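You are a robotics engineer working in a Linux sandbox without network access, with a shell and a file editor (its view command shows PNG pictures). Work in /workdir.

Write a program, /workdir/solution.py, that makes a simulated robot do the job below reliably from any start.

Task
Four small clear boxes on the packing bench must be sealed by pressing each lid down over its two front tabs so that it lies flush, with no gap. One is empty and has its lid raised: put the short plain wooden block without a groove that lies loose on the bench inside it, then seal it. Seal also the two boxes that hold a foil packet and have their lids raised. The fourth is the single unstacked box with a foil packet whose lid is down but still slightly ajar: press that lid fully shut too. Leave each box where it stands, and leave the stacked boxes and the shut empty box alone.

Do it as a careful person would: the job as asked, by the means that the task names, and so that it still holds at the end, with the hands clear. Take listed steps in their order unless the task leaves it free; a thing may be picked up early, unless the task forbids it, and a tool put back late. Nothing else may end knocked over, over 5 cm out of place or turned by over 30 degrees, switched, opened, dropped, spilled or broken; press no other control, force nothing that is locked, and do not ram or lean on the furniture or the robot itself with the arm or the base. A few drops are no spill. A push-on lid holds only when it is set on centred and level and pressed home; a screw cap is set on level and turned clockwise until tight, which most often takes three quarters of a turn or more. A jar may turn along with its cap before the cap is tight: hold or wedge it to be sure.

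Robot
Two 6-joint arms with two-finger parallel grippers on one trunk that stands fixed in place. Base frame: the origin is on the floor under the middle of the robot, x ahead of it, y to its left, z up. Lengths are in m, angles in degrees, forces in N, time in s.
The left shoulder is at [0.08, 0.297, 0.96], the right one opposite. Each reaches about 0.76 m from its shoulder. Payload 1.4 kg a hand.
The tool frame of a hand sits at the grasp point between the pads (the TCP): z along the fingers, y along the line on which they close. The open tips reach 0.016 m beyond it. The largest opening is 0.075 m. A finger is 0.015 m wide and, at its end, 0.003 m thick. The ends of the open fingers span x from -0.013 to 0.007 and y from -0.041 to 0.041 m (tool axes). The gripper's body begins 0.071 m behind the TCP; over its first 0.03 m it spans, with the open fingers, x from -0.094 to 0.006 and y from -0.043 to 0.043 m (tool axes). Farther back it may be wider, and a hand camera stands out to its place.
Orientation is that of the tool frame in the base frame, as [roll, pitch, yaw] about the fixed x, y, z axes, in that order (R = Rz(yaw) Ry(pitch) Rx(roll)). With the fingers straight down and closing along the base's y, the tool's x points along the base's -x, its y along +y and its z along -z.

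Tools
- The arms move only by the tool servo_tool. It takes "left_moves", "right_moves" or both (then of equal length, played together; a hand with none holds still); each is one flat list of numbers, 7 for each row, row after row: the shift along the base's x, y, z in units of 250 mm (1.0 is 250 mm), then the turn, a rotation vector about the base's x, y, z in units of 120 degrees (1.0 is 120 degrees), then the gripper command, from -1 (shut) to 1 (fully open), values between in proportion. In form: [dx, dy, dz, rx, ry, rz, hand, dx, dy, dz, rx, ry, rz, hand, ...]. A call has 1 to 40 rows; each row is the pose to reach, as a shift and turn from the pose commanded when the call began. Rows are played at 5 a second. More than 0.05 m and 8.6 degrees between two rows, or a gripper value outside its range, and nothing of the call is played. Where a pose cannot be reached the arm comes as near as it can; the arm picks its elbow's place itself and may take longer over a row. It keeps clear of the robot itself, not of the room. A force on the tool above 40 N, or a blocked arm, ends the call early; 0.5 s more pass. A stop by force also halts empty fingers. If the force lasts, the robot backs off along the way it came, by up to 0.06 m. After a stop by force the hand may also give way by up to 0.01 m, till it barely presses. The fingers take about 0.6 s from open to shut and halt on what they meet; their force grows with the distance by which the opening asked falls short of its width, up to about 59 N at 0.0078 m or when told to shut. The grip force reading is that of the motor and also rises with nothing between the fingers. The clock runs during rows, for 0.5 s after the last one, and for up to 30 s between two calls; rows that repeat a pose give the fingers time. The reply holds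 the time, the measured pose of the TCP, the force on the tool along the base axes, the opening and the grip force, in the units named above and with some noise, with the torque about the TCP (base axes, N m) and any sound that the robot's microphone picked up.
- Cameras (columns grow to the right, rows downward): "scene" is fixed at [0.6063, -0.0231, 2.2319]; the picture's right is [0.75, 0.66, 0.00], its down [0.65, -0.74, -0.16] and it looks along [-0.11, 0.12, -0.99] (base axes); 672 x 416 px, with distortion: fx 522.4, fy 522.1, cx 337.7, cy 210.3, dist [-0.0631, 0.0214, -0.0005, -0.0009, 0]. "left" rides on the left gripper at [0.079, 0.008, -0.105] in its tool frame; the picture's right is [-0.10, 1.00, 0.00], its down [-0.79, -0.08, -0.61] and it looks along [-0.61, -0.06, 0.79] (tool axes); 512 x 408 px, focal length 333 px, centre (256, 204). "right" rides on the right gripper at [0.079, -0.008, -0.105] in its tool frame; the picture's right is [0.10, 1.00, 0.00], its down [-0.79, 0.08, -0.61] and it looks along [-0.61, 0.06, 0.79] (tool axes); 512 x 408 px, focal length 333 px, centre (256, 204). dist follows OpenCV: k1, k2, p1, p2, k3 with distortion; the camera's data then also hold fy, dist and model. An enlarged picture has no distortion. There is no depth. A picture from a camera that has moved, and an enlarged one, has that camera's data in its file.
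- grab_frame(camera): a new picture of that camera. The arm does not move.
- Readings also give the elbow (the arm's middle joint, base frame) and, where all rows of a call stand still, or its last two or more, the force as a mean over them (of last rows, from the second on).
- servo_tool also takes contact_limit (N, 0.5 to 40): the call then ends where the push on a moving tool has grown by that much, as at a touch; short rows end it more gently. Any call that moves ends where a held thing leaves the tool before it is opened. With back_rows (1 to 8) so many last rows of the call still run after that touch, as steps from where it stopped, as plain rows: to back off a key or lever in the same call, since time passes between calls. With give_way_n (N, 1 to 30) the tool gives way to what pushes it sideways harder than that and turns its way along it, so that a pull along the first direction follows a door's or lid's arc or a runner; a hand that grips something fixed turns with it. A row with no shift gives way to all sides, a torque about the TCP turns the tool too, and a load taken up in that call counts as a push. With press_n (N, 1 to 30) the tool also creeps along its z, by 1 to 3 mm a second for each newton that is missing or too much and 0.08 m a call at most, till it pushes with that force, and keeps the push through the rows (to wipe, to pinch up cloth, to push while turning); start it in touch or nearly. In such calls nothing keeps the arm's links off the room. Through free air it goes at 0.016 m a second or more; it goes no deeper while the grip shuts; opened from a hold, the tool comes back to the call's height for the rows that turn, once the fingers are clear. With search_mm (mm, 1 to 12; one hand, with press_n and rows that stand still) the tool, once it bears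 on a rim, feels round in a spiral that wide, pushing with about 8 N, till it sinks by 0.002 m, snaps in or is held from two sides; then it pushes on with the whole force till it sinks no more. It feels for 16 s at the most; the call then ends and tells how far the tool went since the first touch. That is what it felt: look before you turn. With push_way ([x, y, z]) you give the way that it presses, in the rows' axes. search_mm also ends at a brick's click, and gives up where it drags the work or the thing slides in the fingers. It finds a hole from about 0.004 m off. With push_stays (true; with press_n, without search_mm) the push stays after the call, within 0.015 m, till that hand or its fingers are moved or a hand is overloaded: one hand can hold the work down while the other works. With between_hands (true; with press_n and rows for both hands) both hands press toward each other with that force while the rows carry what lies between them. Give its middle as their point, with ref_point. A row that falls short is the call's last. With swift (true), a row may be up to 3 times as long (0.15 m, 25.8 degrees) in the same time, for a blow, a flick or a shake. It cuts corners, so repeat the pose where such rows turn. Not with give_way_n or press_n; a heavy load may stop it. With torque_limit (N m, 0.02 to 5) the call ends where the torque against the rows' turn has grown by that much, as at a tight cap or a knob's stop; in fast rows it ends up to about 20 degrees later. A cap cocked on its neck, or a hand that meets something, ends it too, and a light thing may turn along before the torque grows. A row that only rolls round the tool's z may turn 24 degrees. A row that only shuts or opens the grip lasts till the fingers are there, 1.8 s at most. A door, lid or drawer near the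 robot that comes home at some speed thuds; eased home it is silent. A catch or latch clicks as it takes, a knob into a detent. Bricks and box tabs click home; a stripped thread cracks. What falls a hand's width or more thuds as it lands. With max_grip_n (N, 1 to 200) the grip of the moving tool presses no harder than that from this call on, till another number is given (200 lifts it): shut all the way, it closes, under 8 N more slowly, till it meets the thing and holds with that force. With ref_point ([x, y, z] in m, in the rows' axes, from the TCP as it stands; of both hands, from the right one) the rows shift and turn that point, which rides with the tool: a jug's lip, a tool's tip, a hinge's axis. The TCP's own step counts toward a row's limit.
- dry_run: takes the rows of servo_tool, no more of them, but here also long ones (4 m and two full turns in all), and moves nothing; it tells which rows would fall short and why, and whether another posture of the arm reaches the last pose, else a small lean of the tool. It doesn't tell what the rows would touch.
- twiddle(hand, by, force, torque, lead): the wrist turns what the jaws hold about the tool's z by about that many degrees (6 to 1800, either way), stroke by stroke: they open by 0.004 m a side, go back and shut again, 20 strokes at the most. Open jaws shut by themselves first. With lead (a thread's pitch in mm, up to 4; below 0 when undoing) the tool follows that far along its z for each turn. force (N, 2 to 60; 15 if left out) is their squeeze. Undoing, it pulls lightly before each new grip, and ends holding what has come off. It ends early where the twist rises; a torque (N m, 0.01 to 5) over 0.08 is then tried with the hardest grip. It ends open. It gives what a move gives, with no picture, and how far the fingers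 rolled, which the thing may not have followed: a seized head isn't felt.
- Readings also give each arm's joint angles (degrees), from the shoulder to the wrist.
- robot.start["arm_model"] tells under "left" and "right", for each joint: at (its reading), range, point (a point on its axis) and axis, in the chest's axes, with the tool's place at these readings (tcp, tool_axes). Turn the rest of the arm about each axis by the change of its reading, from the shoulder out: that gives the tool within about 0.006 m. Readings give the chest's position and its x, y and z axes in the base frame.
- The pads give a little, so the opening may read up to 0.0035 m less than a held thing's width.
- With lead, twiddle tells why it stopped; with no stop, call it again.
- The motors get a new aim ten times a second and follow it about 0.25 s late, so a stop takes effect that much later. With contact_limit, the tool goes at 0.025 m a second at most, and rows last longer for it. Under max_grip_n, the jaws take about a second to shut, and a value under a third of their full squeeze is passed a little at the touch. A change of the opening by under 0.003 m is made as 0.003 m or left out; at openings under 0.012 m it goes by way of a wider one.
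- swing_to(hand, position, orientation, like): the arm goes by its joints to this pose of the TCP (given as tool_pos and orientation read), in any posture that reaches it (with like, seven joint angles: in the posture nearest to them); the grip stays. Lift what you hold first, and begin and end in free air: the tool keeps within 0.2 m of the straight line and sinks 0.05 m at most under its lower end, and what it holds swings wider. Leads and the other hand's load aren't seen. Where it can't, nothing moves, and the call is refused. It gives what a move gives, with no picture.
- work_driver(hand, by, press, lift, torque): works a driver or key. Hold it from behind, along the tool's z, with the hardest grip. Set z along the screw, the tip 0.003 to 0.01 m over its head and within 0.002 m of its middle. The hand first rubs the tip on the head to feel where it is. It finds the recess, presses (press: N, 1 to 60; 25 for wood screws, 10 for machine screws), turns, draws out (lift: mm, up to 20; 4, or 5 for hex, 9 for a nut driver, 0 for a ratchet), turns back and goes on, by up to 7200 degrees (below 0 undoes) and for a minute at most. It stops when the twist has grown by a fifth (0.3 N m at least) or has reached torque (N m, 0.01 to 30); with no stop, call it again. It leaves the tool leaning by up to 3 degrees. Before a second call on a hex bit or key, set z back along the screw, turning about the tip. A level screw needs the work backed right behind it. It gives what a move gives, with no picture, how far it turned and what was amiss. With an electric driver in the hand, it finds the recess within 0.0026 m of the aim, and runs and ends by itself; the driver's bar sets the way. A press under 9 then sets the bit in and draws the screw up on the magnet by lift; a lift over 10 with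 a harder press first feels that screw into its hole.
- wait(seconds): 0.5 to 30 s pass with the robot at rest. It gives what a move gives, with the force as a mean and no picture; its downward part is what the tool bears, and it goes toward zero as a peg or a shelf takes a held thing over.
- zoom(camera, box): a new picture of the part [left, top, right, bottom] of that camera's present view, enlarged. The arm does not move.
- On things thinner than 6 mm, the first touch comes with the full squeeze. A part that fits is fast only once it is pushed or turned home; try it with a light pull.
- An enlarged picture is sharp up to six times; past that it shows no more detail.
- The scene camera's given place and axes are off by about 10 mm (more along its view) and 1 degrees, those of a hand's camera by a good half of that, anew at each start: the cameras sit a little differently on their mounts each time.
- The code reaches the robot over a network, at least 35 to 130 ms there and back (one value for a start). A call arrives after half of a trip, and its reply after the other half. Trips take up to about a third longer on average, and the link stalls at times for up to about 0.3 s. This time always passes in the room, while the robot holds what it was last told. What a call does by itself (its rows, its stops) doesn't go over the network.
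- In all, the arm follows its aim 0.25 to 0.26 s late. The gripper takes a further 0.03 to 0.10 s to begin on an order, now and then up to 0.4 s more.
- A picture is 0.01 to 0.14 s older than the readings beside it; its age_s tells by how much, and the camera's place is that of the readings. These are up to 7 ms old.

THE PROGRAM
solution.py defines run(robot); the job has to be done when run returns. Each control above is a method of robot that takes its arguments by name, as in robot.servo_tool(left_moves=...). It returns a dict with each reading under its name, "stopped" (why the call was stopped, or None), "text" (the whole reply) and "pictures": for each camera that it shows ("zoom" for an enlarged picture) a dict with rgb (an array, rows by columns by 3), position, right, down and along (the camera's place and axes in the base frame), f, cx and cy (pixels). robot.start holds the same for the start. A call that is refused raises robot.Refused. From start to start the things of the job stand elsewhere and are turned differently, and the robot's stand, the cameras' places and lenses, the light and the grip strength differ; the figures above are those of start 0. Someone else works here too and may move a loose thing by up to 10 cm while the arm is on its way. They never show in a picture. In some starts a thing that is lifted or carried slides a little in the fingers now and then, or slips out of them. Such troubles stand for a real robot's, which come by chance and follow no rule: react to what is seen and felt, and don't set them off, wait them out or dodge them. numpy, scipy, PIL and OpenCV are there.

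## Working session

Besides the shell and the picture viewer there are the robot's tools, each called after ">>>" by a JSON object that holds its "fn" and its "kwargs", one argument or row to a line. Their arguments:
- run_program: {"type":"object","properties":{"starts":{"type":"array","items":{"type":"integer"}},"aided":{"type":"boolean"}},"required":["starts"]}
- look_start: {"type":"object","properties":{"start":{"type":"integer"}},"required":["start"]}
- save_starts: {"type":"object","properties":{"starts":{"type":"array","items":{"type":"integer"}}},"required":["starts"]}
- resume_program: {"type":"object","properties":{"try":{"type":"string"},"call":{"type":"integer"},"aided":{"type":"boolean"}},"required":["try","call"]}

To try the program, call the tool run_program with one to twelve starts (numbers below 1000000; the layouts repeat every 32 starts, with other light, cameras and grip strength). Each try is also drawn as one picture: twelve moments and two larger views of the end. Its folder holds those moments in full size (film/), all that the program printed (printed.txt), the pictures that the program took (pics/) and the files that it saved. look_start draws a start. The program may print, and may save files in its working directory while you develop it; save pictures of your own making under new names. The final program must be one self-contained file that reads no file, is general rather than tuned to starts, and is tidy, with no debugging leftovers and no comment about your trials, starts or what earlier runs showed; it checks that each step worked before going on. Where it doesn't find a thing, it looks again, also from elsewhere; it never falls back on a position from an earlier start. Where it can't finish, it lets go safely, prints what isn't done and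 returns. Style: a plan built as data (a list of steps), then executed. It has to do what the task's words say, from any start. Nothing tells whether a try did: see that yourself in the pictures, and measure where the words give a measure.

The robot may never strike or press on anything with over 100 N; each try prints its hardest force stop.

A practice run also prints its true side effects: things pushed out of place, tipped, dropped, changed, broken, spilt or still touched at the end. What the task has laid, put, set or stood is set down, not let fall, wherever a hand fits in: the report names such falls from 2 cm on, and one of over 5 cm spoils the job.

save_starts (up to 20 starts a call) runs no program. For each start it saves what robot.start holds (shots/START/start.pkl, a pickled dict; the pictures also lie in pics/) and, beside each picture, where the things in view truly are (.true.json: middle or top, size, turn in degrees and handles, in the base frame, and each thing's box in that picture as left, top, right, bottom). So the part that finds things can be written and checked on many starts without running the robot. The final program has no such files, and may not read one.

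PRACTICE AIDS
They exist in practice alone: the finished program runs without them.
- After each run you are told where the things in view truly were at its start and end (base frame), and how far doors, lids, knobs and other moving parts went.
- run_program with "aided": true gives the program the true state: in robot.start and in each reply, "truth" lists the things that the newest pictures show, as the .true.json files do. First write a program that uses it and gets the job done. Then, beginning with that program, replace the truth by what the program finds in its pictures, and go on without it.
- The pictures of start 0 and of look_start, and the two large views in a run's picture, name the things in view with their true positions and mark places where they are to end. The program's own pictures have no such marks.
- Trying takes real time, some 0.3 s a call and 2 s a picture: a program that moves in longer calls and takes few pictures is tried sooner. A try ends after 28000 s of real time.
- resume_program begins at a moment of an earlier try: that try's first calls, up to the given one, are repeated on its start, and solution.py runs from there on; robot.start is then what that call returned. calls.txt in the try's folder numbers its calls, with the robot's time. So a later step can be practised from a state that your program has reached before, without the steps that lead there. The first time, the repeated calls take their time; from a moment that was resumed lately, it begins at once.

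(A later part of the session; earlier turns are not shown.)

```bash
cd /workdir && ls -la . dev data runs 2>/dev/null | head -100
```

```text
.:
total 52
drwxr-xr-x  8 agent agent 4096 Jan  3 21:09 .
drwxr-xr-x 22 root  root  4096 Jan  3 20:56 ..
drwxr-xr-x  4 agent agent 4096 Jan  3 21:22 data
drwxr-xr-x  2 agent agent 4096 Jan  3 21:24 dev
drwxr-xr-x  2 agent agent 4096 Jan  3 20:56 pics
drwxr-xr-x 17 agent agent 4096 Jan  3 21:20 runs
drwxr-xr-x 34 agent agent 4096 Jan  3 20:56 shots
-rw-r--r--  1 agent agent 7376 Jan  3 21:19 solution.py
drwxr-xr-x  3 agent agent 4096 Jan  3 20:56 start0
-rw-r--r--  1 agent agent  479 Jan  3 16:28 tab.py
-rw-r--r--  1 agent agent 1954 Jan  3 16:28 tab2.py

data:
total 73076
drwxr-xr-x 4 agent agent    4096 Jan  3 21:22 .
drwxr-xr-x 8 agent agent    4096 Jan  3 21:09 ..
-rw-r--r-- 1 agent agent 9061176 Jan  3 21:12 d0.pkl
-rw-r--r-- 1 agent agent 8359569 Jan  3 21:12 d15.pkl
-rw-r--r-- 1 agent agent 7440993 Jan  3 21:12 d21.pkl
-rw-r--r-- 1 agent agent 7896690 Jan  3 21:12 d22.pkl
-rw-r--r-- 1 agent agent 7743730 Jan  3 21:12 d3.pkl
-rw-r--r-- 1 agent agent 8850287 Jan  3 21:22 d35.pkl
-rw-r--r-- 1 agent agent 7534520 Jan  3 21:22 d46.pkl
-rw-r--r-- 1 agent agent 9734564 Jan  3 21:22 d54.pkl
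-rw-r--r-- 1 agent agent 8177899 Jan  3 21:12 d9.pkl
drwxr-xr-x 2 agent agent    4096 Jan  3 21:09 r006
drwxr-xr-x 2 agent agent    4096 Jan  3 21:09 r007

dev:
total 76
drwxr-xr-x 2 agent agent 4096 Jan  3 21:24 .
drwxr-xr-x 8 agent agent 4096 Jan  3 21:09 ..
-rw-r--r-- 1 agent agent 1694 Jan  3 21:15 cal.py
-rw-r--r-- 1 agent agent  753 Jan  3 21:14 cal2.py
-rw-r--r-- 1 agent agent 5544 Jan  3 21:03 core0.py
-rw-r--r-- 1 agent agent  834 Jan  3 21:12 ds.py
-rw-r--r-- 1 agent agent 2041 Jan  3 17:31 e1.py
-rw-r--r-- 1 agent agent 1681 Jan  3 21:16 e2.py
-rw-r--r-- 1 agent agent 2643 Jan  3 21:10 e3.py
-rw-r--r-- 1 agent agent 1832 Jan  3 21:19 e4.py
-rw-r--r-- 1 agent agent 1515 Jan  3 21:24 kcal.py
-rw-r--r-- 1 agent agent  836 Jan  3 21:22 kfit.py
-rw-r--r-- 1 agent agent  413 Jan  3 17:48 mont.py
-rw-r--r-- 1 agent agent  370 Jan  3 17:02 t_ik.py
-rw-r--r-- 1 agent agent  572 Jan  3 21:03 t_reach.py
-rw-r--r-- 1 agent agent 1160 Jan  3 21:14 tomo.py
-rw-r--r-- 1 agent agent 4463 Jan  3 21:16 vis0.py

runs:
total 68
drwxr-xr-x 17 agent agent 4096 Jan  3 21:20 .
drwxr-xr-x  8 agent agent 4096 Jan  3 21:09 ..
drwxr-xr-x  2 agent agent 4096 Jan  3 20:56 003_start6
drwxr-xr-x  2 agent agent 4096 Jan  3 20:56 004_start6
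drwxr-xr-x  2 agent agent 4096 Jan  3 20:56 005_start6
drwxr-xr-x  4 agent agent 4096 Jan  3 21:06 006_start3
drwxr-xr-x  4 agent agent 4096 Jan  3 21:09 007_start3
drwxr-xr-x  4 agent agent 4096 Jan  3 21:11 008_start0
drwxr-xr-x  4 agent agent 4096 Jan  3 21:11 008_start15
drwxr-xr-x  4 agent agent 4096 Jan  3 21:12 008_start21
drwxr-xr-x  4 agent agent 4096 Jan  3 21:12 008_start22
drwxr-xr-x  4 agent agent 4096 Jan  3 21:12 008_start3
drwxr-xr-x  4 agent agent 4096 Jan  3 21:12 008_start9
drwxr-xr-x  4 agent agent 4096 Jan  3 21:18 009_start3
drwxr-xr-x  4 agent agent 4096 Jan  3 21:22 010_start35
drwxr-xr-x  4 agent agent 4096 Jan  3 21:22 010_start46
drwxr-xr-x  4 agent agent 4096 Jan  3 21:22 010_start54
```

```bash
cd /workdir && cat dev/core0.py && cat dev/e2.py
```

```text
import numpy as np, pickle
from scipy.spatial.transform import Rotation as Rot
np.set_printoptions(precision=4,suppress=True,linewidth=200)
UP=np.array([0,0,1.])
def unit(v):
    v=np.asarray(v,float); return v/np.linalg.norm(v,axis=-1,keepdims=True)
def heading(a): return np.array([np.cos(a),np.sin(a),0.])
def turn(v): return Rot.from_rotvec(v).as_matrix()
def frame(z,xhint):
    z=unit(z); x=unit(np.asarray(xhint,float)-np.dot(xhint,z)*z); return np.column_stack([x,np.cross(z,x),z])
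class Kin:
    def __init__(s,model,chest):
        s.at=np.radians(model['at']); s.rng=np.radians(model['range'])
        s.pt=np.array(model['point'])+chest; s.ax=np.array(model['axis'],float)
        s.tcp=np.array(model['tcp'])+chest; s.R0=Rot.from_matrix(np.array(model['tool_axes']).T).as_matrix()
        p,a=s.pt,s.ax
        s.base=p[0]; u=unit(np.cross(a[1],UP)); s.az0=np.arctan2(u[1],u[0])
        s.off=(p[1]-p[0])@u; s.zs=p[1][2]
        s.w=p[5]+a[5]*((p[6]-p[5])@a[5])
        links=[p[3]-p[1],p[4]-p[3],s.w-p[4]]
        s.L=[np.hypot(l@u,l[2]) for l in links]; s.ph0=np.array([np.arctan2(l@u,l[2])%(2*np.pi) for l in links]); s.ph0[0]=np.arctan2(links[0]@u,links[0][2])
        s.tool=s.R0.T@(s.tcp-s.w)
        s.sg=np.array([a[0][2],0,0,0,0,np.sign(a[5]@u),np.sign(a[6]@s.R0[:,2])])
        s.q0=np.zeros(7); s.q0=s.at-s.raw(s.tcp,s.R0)[0]
    def raw(s,p,R):
        w=p-R@s.tool; d=w-s.base; az=np.arctan2(d[1],d[0]); u=heading(az); v=np.cross(UP,u)
        z=R[:,2]; ph=np.arctan2(z@u,z[2])%(2*np.pi); side=np.arcsin(np.clip(z@v,-1,1))
        r=d@u-s.off-s.L[2]*np.sin(ph); h=w[2]-s.zs-s.L[2]*np.cos(ph); D=np.hypot(r,h)
        bend=np.arccos(np.clip((D*D-s.L[0]**2-s.L[1]**2)/(2*s.L[0]*s.L[1]),-1,1))
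        a1=np.arctan2(r,h)-np.arctan2(s.L[1]*np.sin(bend),s.L[0]+s.L[1]*np.cos(bend))
        k=-np.cos(ph)*u+np.sin(ph)*UP
        roll=np.arctan2(np.cross(-k,R[:,0])@z,-k@R[:,0])
        return np.array([az*s.sg[0],a1,0,bend,ph-a1-bend,side*s.sg[5],roll*s.sg[6]]),s.L[0]+s.L[1]-D
    def ik(s,p,R):
        q,slack=s.raw(p,R); q=q+s.q0
        m=np.delete(np.minimum(q-s.rng[:,0],s.rng[:,1]-q),2).min()
        return q,np.degrees(m),slack
    def fk(s,q):
        p,R=s.tcp,s.R0
        for i in (6,5,4,3,1,0):
            T=turn(unit(s.ax[i])*(q[i]-s.at[i])); p=s.pt[i]+T@(p-s.pt[i]); R=T@R
        return p,R
class Arm:
    def __init__(s,robot,side):
        s.robot=robot; s.side=side; s.kin=Kin(robot.start['arm_model'][side],np.array(robot.start['chest position']))
        s.read(robot.start); s.cp,s.cR=s.p.copy(),s.R.copy(); s.grip=1.
    def read(s,r):
        k=s.side; s.p=np.array(r[k+'_tool_pos']); s.R=Rot.from_euler('xyz',r[k+'_orientation'],degrees=True).as_matrix()
        s.q=np.radians(r[k+'_joint angles']); s.F=np.array(r[k+'_force']); s.w=r[k+'_width']; s.r=r
    def play(s,poses,grip=None,**kw):
        if grip is not None: s.grip=grip
        for i in range(0,len(poses),40):
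            rows=[]
            for p,R in poses[i:i+40]:
                rows+=list((p-s.cp)/.25)+list(Rot.from_matrix(R@s.cR.T).as_rotvec()/np.radians(120))+[s.grip]
            r=s.robot.servo_tool(**{s.side+'_moves':[float(x) for x in rows]},**kw); s.read(r)
            if r['stopped']:
                s.cp,s.cR=s.p.copy(),s.R.copy(); break
            s.cp,s.cR=p.copy(),R.copy()
        return r
    def line(s,p,R=None,step=.03,**kw):
        R=s.cR if R is None else R; p=np.asarray(p,float)
        rv=Rot.from_matrix(R@s.cR.T).as_rotvec()
        n=int(max(np.linalg.norm(p-s.cp)/step,np.degrees(np.linalg.norm(rv))/7,0))+1
        return s.play([(s.cp+(p-s.cp)*t,turn(rv*t)@s.cR) for t in np.arange(1,n+1)/n],**kw)
    def joint(s,p,R,**kw):
        p=np.asarray(p,float)
        q0=s.kin.ik(s.cp,s.cR)[0]; q1,m,sl=s.kin.ik(p,R)
        if m<0 or sl<0: print('unreachable',p,np.degrees(q1),sl)
        n=int(max(np.degrees(np.abs(q1-q0)).max()/3.5,np.linalg.norm(p-s.cp)/.03))+2
        return s.play([s.kin.fk(q0+(q1-q0)*t) for t in np.arange(1,n)/n]+[(p,R)],**kw)
    def log(s,tag):
        r=s.r
        print(tag,'t',r['t'],'p',s.p,'cmd-p',np.round((s.cp-s.p)*1000,1),'dR',np.round(np.degrees(Rot.from_matrix(s.cR@s.R.T).as_rotvec()),1),'F',s.F,'w',s.w,'stop',r['stopped'],{k:v for k,v in r.items() if 'sound' in k or 'hear' in k})
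def hand_spheres(half):
    S=[]
    for s in (0.03,.2,.4,.6,.8,.93):
        z=.016-.087*s; th=.003+.026*s**1.5; r=th/2
        for x in np.linspace(.006-r,min(.006-r,-(.008+.03*s+.056*s**4)+r),3):
            for sg in (-1,1): S.append((x,sg*(half+r),z,r))
    for x in (-.079,-.044,-.009):
        for y in (-.035,0,.035): S.append((x,y,-.086,.017))
    S+=[(-.044,0,-.125,.035),(-.044,0,-.175,.06),(.085,0,-.115,.025),(.03,0,-.125,.01)]
    return np.array(S)
def tool_R(az,tilt,roll,lean=0):
    u=heading(az); z=np.sin(tilt)*heading(az+lean)-np.cos(tilt)*UP
    return frame(z,-u*np.cos(tilt)-UP*np.sin(tilt))@turn([0,0,roll])
def jac(kin,q,pt):
    p,R=kin.fk(q); J=np.zeros((3,7))
    for i in (0,1,3,4,5,6):
        d=np.zeros(7); d[i]=1e-4; p2,R2=kin.fk(q+d); J[:,i]=(p2+R2@pt-p-R@pt)/1e-4
    return J
def tr(r,key):
    for t in r['truth']:
        if t['name'].startswith(key) and 'pivot' in t: return t
    return {}
def zoom_at(robot,P,half=.2):
    sc=robot.start['pictures']['scene']; d=np.array(P)-sc['position']; z=d@sc['along']
    cx=sc['cx']+sc['f']*(d@sc['right'])/z; cy=sc['cy']+sc['f']*(d@sc['down'])/z; h=sc['f']*half/z
    return robot.zoom(camera='scene',box=[max(0,int(cx-h)),max(0,int(cy-h*.62)),min(672,int(cx+h)),min(416,int(cy+h*.62))])
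def bx(r):
    return [(t['centre'],t['yaw'],t['tilt']) for t in r['truth'] if t['name']=='single packed box']
def run(robot):
    L=Arm(robot,'left'); TIP=np.array([0,0,.016])
    C=tr(robot.start,'single'); piv=np.array(C['pivot']); ax=unit(C['axis']); back=np.cross(ax,UP)
    P=piv-.074*back+.015*ax+[0,0,.014]
    d=P-L.kin.base; az=np.arctan2(d[1],d[0]); print('radial',np.hypot(d[0],d[1]))
    for t in range(20,75,1):
        R=tool_R(az,np.radians(t),np.radians(-88),np.radians(-8)); p=P-.016*R[:,2]
        if L.kin.ik(p-[0,0,.01],R)[2]>.002: break
    print('tilt',t,np.degrees(L.kin.ik(p,R)[0]))
    L.joint(p+[0,0,.2]-.1*heading(az),R,grip=-1)
    L.joint(p+[0,0,.04],R); L.log('hover'); robot.grab_frame(camera='left')
    L.line(p+[0,0,.005],step=.01); L.log('near'); lag0=L.kin.ik(L.cp,L.cR)[0]-L.q; print('lag0',np.degrees(lag0))
    L.line(p-[0,0,.02],step=.01); L.log('touch'); robot.grab_frame(camera='left'); zoom_at(robot,piv,.15)
    q0=L.q.copy(); J=jac(L.kin,q0,TIP); K=np.array([80,80,80,80,10,10,10.]); tip0=L.p+L.R@TIP
    Jp=(J/K).T@np.linalg.inv((J/K)@J.T)
    for F in range(3,34,3):
        dr=L.p+L.R@TIP-tip0
        qc=q0+Jp@dr+np.radians([0,.7,0,.5,0,0,0])+J.T@(F*(-UP+.05*heading(az)))/K
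        L.line(*L.kin.fk(qc),step=.015)
        print(F,np.round((L.p+L.R@TIP-P)*1000,1),'tilt %.0f'%np.degrees(np.arccos(-L.R[2,2])),L.F,tr(L.r,'single').get('now'),np.round(np.degrees(qc-L.q)[[1,3,4]],1),np.round(np.degrees(L.q)[3]),bx(L.r),L.r.get('heard'),L.r['stopped'])
        if F%9==0: robot.grab_frame(camera='left'); zoom_at(robot,piv,.15)
        if L.r['stopped']: break
    L.line(p+[0,0,.04],R); L.log('up'); robot.grab_frame(camera='left')
```

```bash
cd /workdir && cat dev/vis0.py dev/ds.py dev/e3.py dev/e1.py tab2.py
```

```text
import cv2, numpy as np
from core0 import *
from ds import *
NB=12
class View:
    def __init__(s,pic):
        s.rgb=pic['rgb']; s.pos=np.array(pic['position']); s.R=np.column_stack([pic['right'],pic['down'],pic['along']]); s.f=pic['f']; s.c=np.array([pic['cx'],pic['cy']])-.5
        s.maps=line_maps(tint(s.rgb))
    def project(s,P):
        d=(P-s.pos)@s.R; return s.c+s.f*d[...,:2]/np.maximum(d[...,2:],.01)
    def support(s,P,T):
        a=s.project(P); d=s.project(P+.002*T)-a
        b=np.round(np.arctan2(d[...,1],d[...,0])*NB/np.pi)%NB
        h,w=s.rgb.shape[:2]
        y=(np.clip(a[...,1],0,h-1)+b*h).astype(np.float32); x=a[...,0].astype(np.float32)
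        return cv2.remap(s.maps.reshape(-1,w),np.atleast_2d(x),np.atleast_2d(y),cv2.INTER_LINEAR).reshape(x.shape)*((a[...,1]>=0)&(a[...,1]<h))
def tint(rgb):
    f=np.log(cv2.GaussianBlur(rgb.astype(np.float32),(0,0),.6)+20)
    c=.7*f[...,2]+.3*f[...,0]-f[...,1]
    l=f.mean(2); grey=(l>np.percentile(l,50))&(np.ptp(f,axis=2)<.2)
    c=c-np.median(c[grey])
    return np.clip(c,-.02,.3)*np.clip((l-np.median(l[grey])+.9)/.3,0,1)
def line_maps(c,gap=3):
    y,x=np.mgrid[-9:10,-9:10]; out=[]
    for a in np.arange(NB)*np.pi/NB:
        u=x*np.cos(a)+y*np.sin(a); v=y*np.cos(a)-x*np.sin(a)
        m=[]
        for o in (0,gap,-gap):
            k=np.exp(-u*u/18-(v-o)**2/1.); m.append(cv2.filter2D(c,-1,(k/k.sum()).astype(np.float32)))
        d1,d2=m[0]-m[1],m[0]-m[2]
        r=np.minimum(d1,d2)+.15*np.minimum(np.maximum(d1,d2),.08)-.002
        r=np.maximum(r,0); out.append(r/(r+.015)*np.clip(m[0]/.02,0,1))
    return np.array(out,np.float32)
def ring(hx,hy,rad,z,step=.008):
    P=[];T=[]
    for k in range(4):
        a,b=(hx,hy) if k%2==0 else (hy,hx); Rk=turn(UP*k*np.pi/2)
        n=int(round(2*(BASE[1-k%2]-.01)/step))
        for t in np.linspace(-(b-rad),b-rad,n): P.append(Rk@[a,t,z]); T.append(Rk@[0,1,0])
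        for t in (np.pi/6,np.pi/3): P.append(Rk@[a-rad+rad*np.cos(t),b-rad+rad*np.sin(t),z]); T.append(Rk@[-np.sin(t),np.cos(t),0])
    return np.array(P),np.array(T)
BASE=(.05,.075)
# x toward hinge
G=np.array([[50.8,75.5,12.5,24.8],[46.2,71.4,10.2,2.6],[36.2,61.5,7.2,.4],[50.5,75.8,13.5,27.7],[48,72.7,11.7,33.5],[34.3,57.3,6.8,34.5]])/1000
PIV=np.array([.052,0,.027])
def wire(G):
    rs=[ring(*g) for g in G]
    return np.vstack([r[0] for r in rs]),np.vstack([r[1] for r in rs]),np.concatenate([[i]*len(r[0]) for i,r in enumerate(rs)])
def place(W,X):
    P,T,idx=W; X=np.atleast_2d(X)
    Rb=turn(X[:,3:6]*[1,1,0])@turn(X[:,3:6]*UP); Rl=Rb@turn(X[:,6:7]*[0,1,0]); lid=idx>=3
    Rb=Rb.transpose(0,2,1); Rl=Rl.transpose(0,2,1); mid=np.array([0,0,.027])
    A=np.concatenate([(P[~lid]-mid)@Rb,(P[lid]-PIV)@Rl+((PIV-mid)@Rb)[:,None]],1)+X[:,None,:3]
    return A,np.concatenate([T[~lid]@Rb,T[lid]@Rl],1)
def cem(f,x,sig,n=250,it=22):
    rng=np.random.default_rng(0); C=np.diag(np.square(sig)); best=(f(x[None])[0],x)
    for i in range(it):
        X=rng.multivariate_normal(x,C,n,method='eigh'); s=f(X); o=np.argsort(-s)[:n//10]
        if s[o[0]]>best[0]: best=(s[o[0]],X[o[0]])
        d=X[o]-x; C=.3*C+.7*d.T@d/len(o); x=X[o].mean(0)
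    return best
def slide(v,W,x,rad,wt):
    P,T=place(W,x); a=v.project(P[0]); d=v.project(P[0]+.002*T[0])-a
    b=(np.round(np.arctan2(d[:,1],d[:,0])*NB/np.pi)%NB).astype(int); a=np.round(a).astype(int)
    if not hasattr(v,'soft'): v.soft=np.pad(np.array([cv2.GaussianBlur(m,(0,0),1.) for m in v.maps]),((0,0),(200,200),(200,200)))
    acc=np.zeros((2*rad+1,2*rad+1),np.float32); h,w=v.rgb.shape[:2]
    for (i,j),k,ww in zip(a,b,wt):
        if ww and -rad<i<w+rad and -rad<j<h+rad: acc+=v.soft[k,j+200-rad:j+201+rad,i+200-rad:i+201+rad]
    j,i=np.unravel_index(acc.argmax(),acc.shape)
    z=(x[:3]-v.pos)@v.R[:,2]; y=x.copy(); y[:3]+=v.R[:,:2]@np.array([i-rad,j-rad])*z/v.f
    return acc.max()/wt.sum(),y
def true_x(d,k):
    t=d['TT'][NAMES[k]]; back=np.cross(unit(t['axis']),UP)
    return np.r_[np.array(t['pivot'])-.052*back,0,0,np.arctan2(back[1],back[0]),np.radians(t['now'])]
def draw(v,W,x,sc=2):
    im=cv2.resize(v.rgb,None,fx=sc,fy=sc,interpolation=cv2.INTER_CUBIC); a=(v.project(place(W,x)[0][0])+.5)*sc-.5
    for p,i in zip(a,W[2]): cv2.circle(im,tuple(np.round(p).astype(int).tolist()),1,[(255,0,0),(0,255,0),(0,0,255),(255,255,0),(0,255,255),(255,0,255)][i],-1)
    c=a.mean(0).astype(int); x0=np.clip(c[0]-300,0,im.shape[1]-600); y0=np.clip(c[1]-280,0,im.shape[0]-560)
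    return im[y0:y0+560,x0:x0+600]
import pickle,cv2,numpy as np
NAMES=dict(A='top box of the fourth front stack from the left li',B='top box of the third front stack from the left lid',C='single packed box lid',E='reserve clear box lid',K='highest block of the red basin',S='empty clear box lid')
def load(s):
    d=pickle.load(open(f'/workdir/data/d{s}.pkl','rb'))
    for e in d['D']: e['pic']['rgb']=cv2.imdecode(e['pic']['rgb'],1)
    return d
def get(d,tag): return [e for e in d['D'] if e['tag']==tag]
def save(name,ims,cols):
    h=max(i.shape[0] for i in ims); w=max(i.shape[1] for i in ims)
    W=np.zeros((h*((len(ims)+cols-1)//cols),w*cols,3),np.uint8)
    for k,i in enumerate(ims):
        if i.ndim==2: i=np.dstack([i]*3)
        W[(k//cols)*h:(k//cols)*h+i.shape[0],(k%cols)*w:(k%cols)*w+i.shape[1]]=i
    cv2.imwrite('/workdir/pics/'+name,W[...,::-1])
import cv2
def look_pose(arm,P,dist=.3):
    side=1 if arm.side=='left' else -1
    cam=np.array([.079,.008*side,-.105]); aim=unit(np.array([-.61,-.06*side,.79])-.25*np.array([-.79,-.08*side,-.61]))
    d=P-arm.kin.base; az=np.arctan2(d[1],d[0])
    for t in range(-20,70,2):
        R=tool_R(az,np.radians(t),0); p=P-R@(cam+dist*aim)
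        if p[2]<.94: p=p-R@aim*(.94-p[2])/-(R@aim)[2]
        q,m,sl=arm.kin.ik(p,R)
        if m>3 and sl>.02 and p[0]>.19: return p,R
def run(robot):
    L=Arm(robot,'left'); R=Arm(robot,'right'); D=[]; TT={}
    def keep(tag,r,cam,arm=None):
        p=dict(r['pictures'][cam]); p['rgb']=cv2.imencode('.png',p['rgb'])[1]
        for t in r['truth']: TT[t['name']+('#top' if 'top' in t else '')]=t
        D.append(dict(tag=tag,pic=p,truth=r['truth'],arm=arm and dict(side=arm.side,p=arm.p,R=arm.R,q=arm.q,w=arm.w)))
    keep('start',robot.start,'scene')
    for a,s in((L,1),(R,-1)):
        az=np.radians(85*s); a.joint(a.kin.base*[1,1,0]+.24*heading(az)+[0,0,1.06],tool_R(az,np.radians(20),0))
    keep('scene',robot.grab_frame(camera='scene'),'scene')
    sc=robot.start['pictures']['scene']
    g=np.array([[x,y,.787] for x in np.arange(.12,1.05,.03) for y in np.arange(-.7,.75,.03) if np.hypot(x-.06,abs(y)-.3)<.95])
    d=g-sc['position']; z=d@sc['along']; u=sc['cx']+sc['f']*(d@sc['right'])/z; v=sc['cy']+sc['f']*(d@sc['down'])/z
    n=int(np.ceil(np.median(z)/sc['f']/.0013)); print('n',n)
    for i in range(n):
        for j in range(n):
            b=[672*i/n,416*j/n,672*(i+1)/n,416*(j+1)/n]
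            if ((u>b[0])&(u<b[2])&(v>b[1])&(v<b[3])).sum()>3:
                keep('tile',robot.zoom(camera='scene',box=[max(0,int(b[0]-6)),max(0,int(b[1]-4)),min(672,int(b[2]+6)),min(416,int(b[3]+4))]),'zoom')
    names=dict(A='top box of the fourth front stack from the left li',B='top box of the third front stack from the left lid',C='single packed box lid',E='reserve clear box lid',K='highest block of the red basin')
    P={}
    for k,nm in names.items():
        t=TT[nm]; P[k]=np.array(t['centre']) if k=='K' else np.array(t['pivot'])-.054*np.cross(unit(t['axis']),UP)
        keep('zoom'+k,zoom_at(robot,P[k]+[0,0,.02],.22),'zoom')
    for a,s in((L,1),(R,-1)):
        for k in 'ABCEK':
            if (P[k][1]>0 and k not in 'EK')==(s>0):
                lp=look_pose(a,P[k])
                if lp is None: print('no look',k); continue
                a.joint(*lp); keep('look'+k,robot.grab_frame(camera=a.side),a.side,a)
        az=np.radians(85*s); a.joint(a.kin.base*[1,1,0]+.24*heading(az)+[0,0,1.06],tool_R(az,np.radians(20),0))
    pickle.dump(dict(D=D,TT=TT),open('data.pkl','wb'))
def tr(r,key):
    for t in r['truth']:
        if t['name'].startswith(key) and 'pivot' in t: return t
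def zoom_at(robot,P,half=.2):
    sc=robot.start['pictures']['scene']; d=np.array(P)-sc['position']; z=d@sc['along']
    cx=sc['cx']+sc['f']*(d@sc['right'])/z; cy=sc['cy']+sc['f']*(d@sc['down'])/z; h=sc['f']*half/z
    return robot.zoom(camera='scene',box=[max(0,int(cx-h)),max(0,int(cy-h*.62)),min(672,int(cx+h)),min(416,int(cy+h*.62))])
def run(robot):
    L=Arm(robot,'left'); R=Arm(robot,'right')
    A=tr(robot.start,'top box of the fourth')
    piv=np.array(A['pivot']); ax=unit(A['axis']); back=np.cross(ax,UP)
    print(piv,ax,back)
    R.joint([.55,-.15,1.15],frame([1,.3,0],[0,0,-1]),grip=1); R.log('shape1'); zoom_at(robot,R.p-.1*R.R[:,2])
    R.joint([.55,-.15,1.15],frame([1,.3,0],[0,1,0])); R.log('shape2'); zoom_at(robot,R.p-.1*R.R[:,2])
    R.joint([.3,-.35,1.0],frame([0,0,-1],[-1,0,0]))
    D=frame([0,0,-1],-back)
    L.joint(piv-.17*back+[0,0,.2],D,grip=1); L.log('look'); robot.grab_frame(camera='left')
    L.line(piv+.03*back+[0,0,.17],grip=-1); L.log('above'); robot.grab_frame(camera='left')
    def pt(a,r=.085,n=.012):
        a=np.radians(a); return piv+r*(-np.cos(a)*back+np.sin(a)*UP)+n*(np.sin(a)*back+np.cos(a)*UP)+.016*UP
    L.line(pt(95)); L.log('behind')
    for a in [75,60,45,30,15]:
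        L.line(pt(a),step=.015); L.log('a%d'%a); r=zoom_at(robot,piv); print('    ',tr(r,'top box of the fourth'))
    robot.grab_frame(camera='left')
    P=piv-.09*back
    L.line(P+[0,0,.045],step=.01); L.log('pre')
    for k in range(14):
        L.line(P+[0,0,.04-.004*k],step=.01); L.log('p%d'%k)
        if L.F[2]>30 or L.r['stopped']: break
        print([l for l in L.r['text'].split('\n') if not l.startswith(('left_','right_','t:','chest','left joints'))], (tr(L.r,'top box of the fourth') or {}).get('now'))
    L.line(P+[0,0,.1]); L.log('up'); r=zoom_at(robot,piv); print('    ',tr(r,'top box of the fourth'))
    L.joint(piv-.17*back+[0,0,.15],D,grip=1); L.log('look'); robot.grab_frame(camera='left')
import json,sys,pickle,numpy as np
np.set_printoptions(precision=3,suppress=True,linewidth=200)
def things(s):
    out={}
    for c in ['scene','left','right']:
        for t in json.load(open(f'shots/{s}/pics/000_{c}.true.json'))['things']:
            k=t['name']+('#top' if 'top' in t else '')
            out.setdefault(k,t)
    return out
if __name__=='__main__':
  for s in range(32):
    T=things(s)
    A=np.array(T['top box of the fourth front stack from the left li']['pivot'][:2]);B=np.array(T['top box of the third front stack from the left lid']['pivot'][:2])
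    C=np.array(T['single packed box lid']['pivot'][:2]);E=np.array(T['reserve clear box lid']['pivot'][:2])
    blk=T['highest block of the red basin']
    ang=lambda t: np.degrees(np.arctan2(t['axis'][1],t['axis'][0]))-90
    # bench frame from B->C
    th=np.arctan2(*(C-B)[::-1])-np.radians(5.0-0.9)
    R=np.array([[np.cos(th),np.sin(th)],[-np.sin(th),np.cos(th)]])
    f=lambda p:R@(np.array(p[:2])-B)
    st=pickle.load(open(f'shots/{s}/start.pkl','rb'))
    sc=st['pictures']['scene']
    print(s,'th %.1f'%np.degrees(th),'B',B,'|A',f(A),'C',f(C),'E',f(E),'Eang %.0f'%(ang(T['reserve clear box lid'])-np.degrees(th)),'Bang %.0f'%(ang(T['top box of the third front stack from the left lid'])-np.degrees(th)),'blk',f(blk['centre']),'robot',f([0,0]),'z',T['single packed box lid']['pivot'][2], 'f',sc['f'],sc['rgb'].shape[:2],'camz %.2f'%sc['position'][2])
  print()
  for s in range(32):
    T=things(s)
    o=[]
    for n in ['top box of the fourth front stack from the left li','top box of the third front stack from the left lid','reserve clear box lid','single packed box lid','highest block of the red basin']:
        p=np.array(T[n].get('pivot',T[n].get('centre'))[:2])
        o.append('%s L%.2f R%.2f'%(p,np.linalg.norm(p-[.06,.3]),np.linalg.norm(p-[.06,-.3])))
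    st=pickle.load(open(f'shots/{s}/start.pkl','rb'))
    print(s,' | '.join(o),st['chest position'][2])
```

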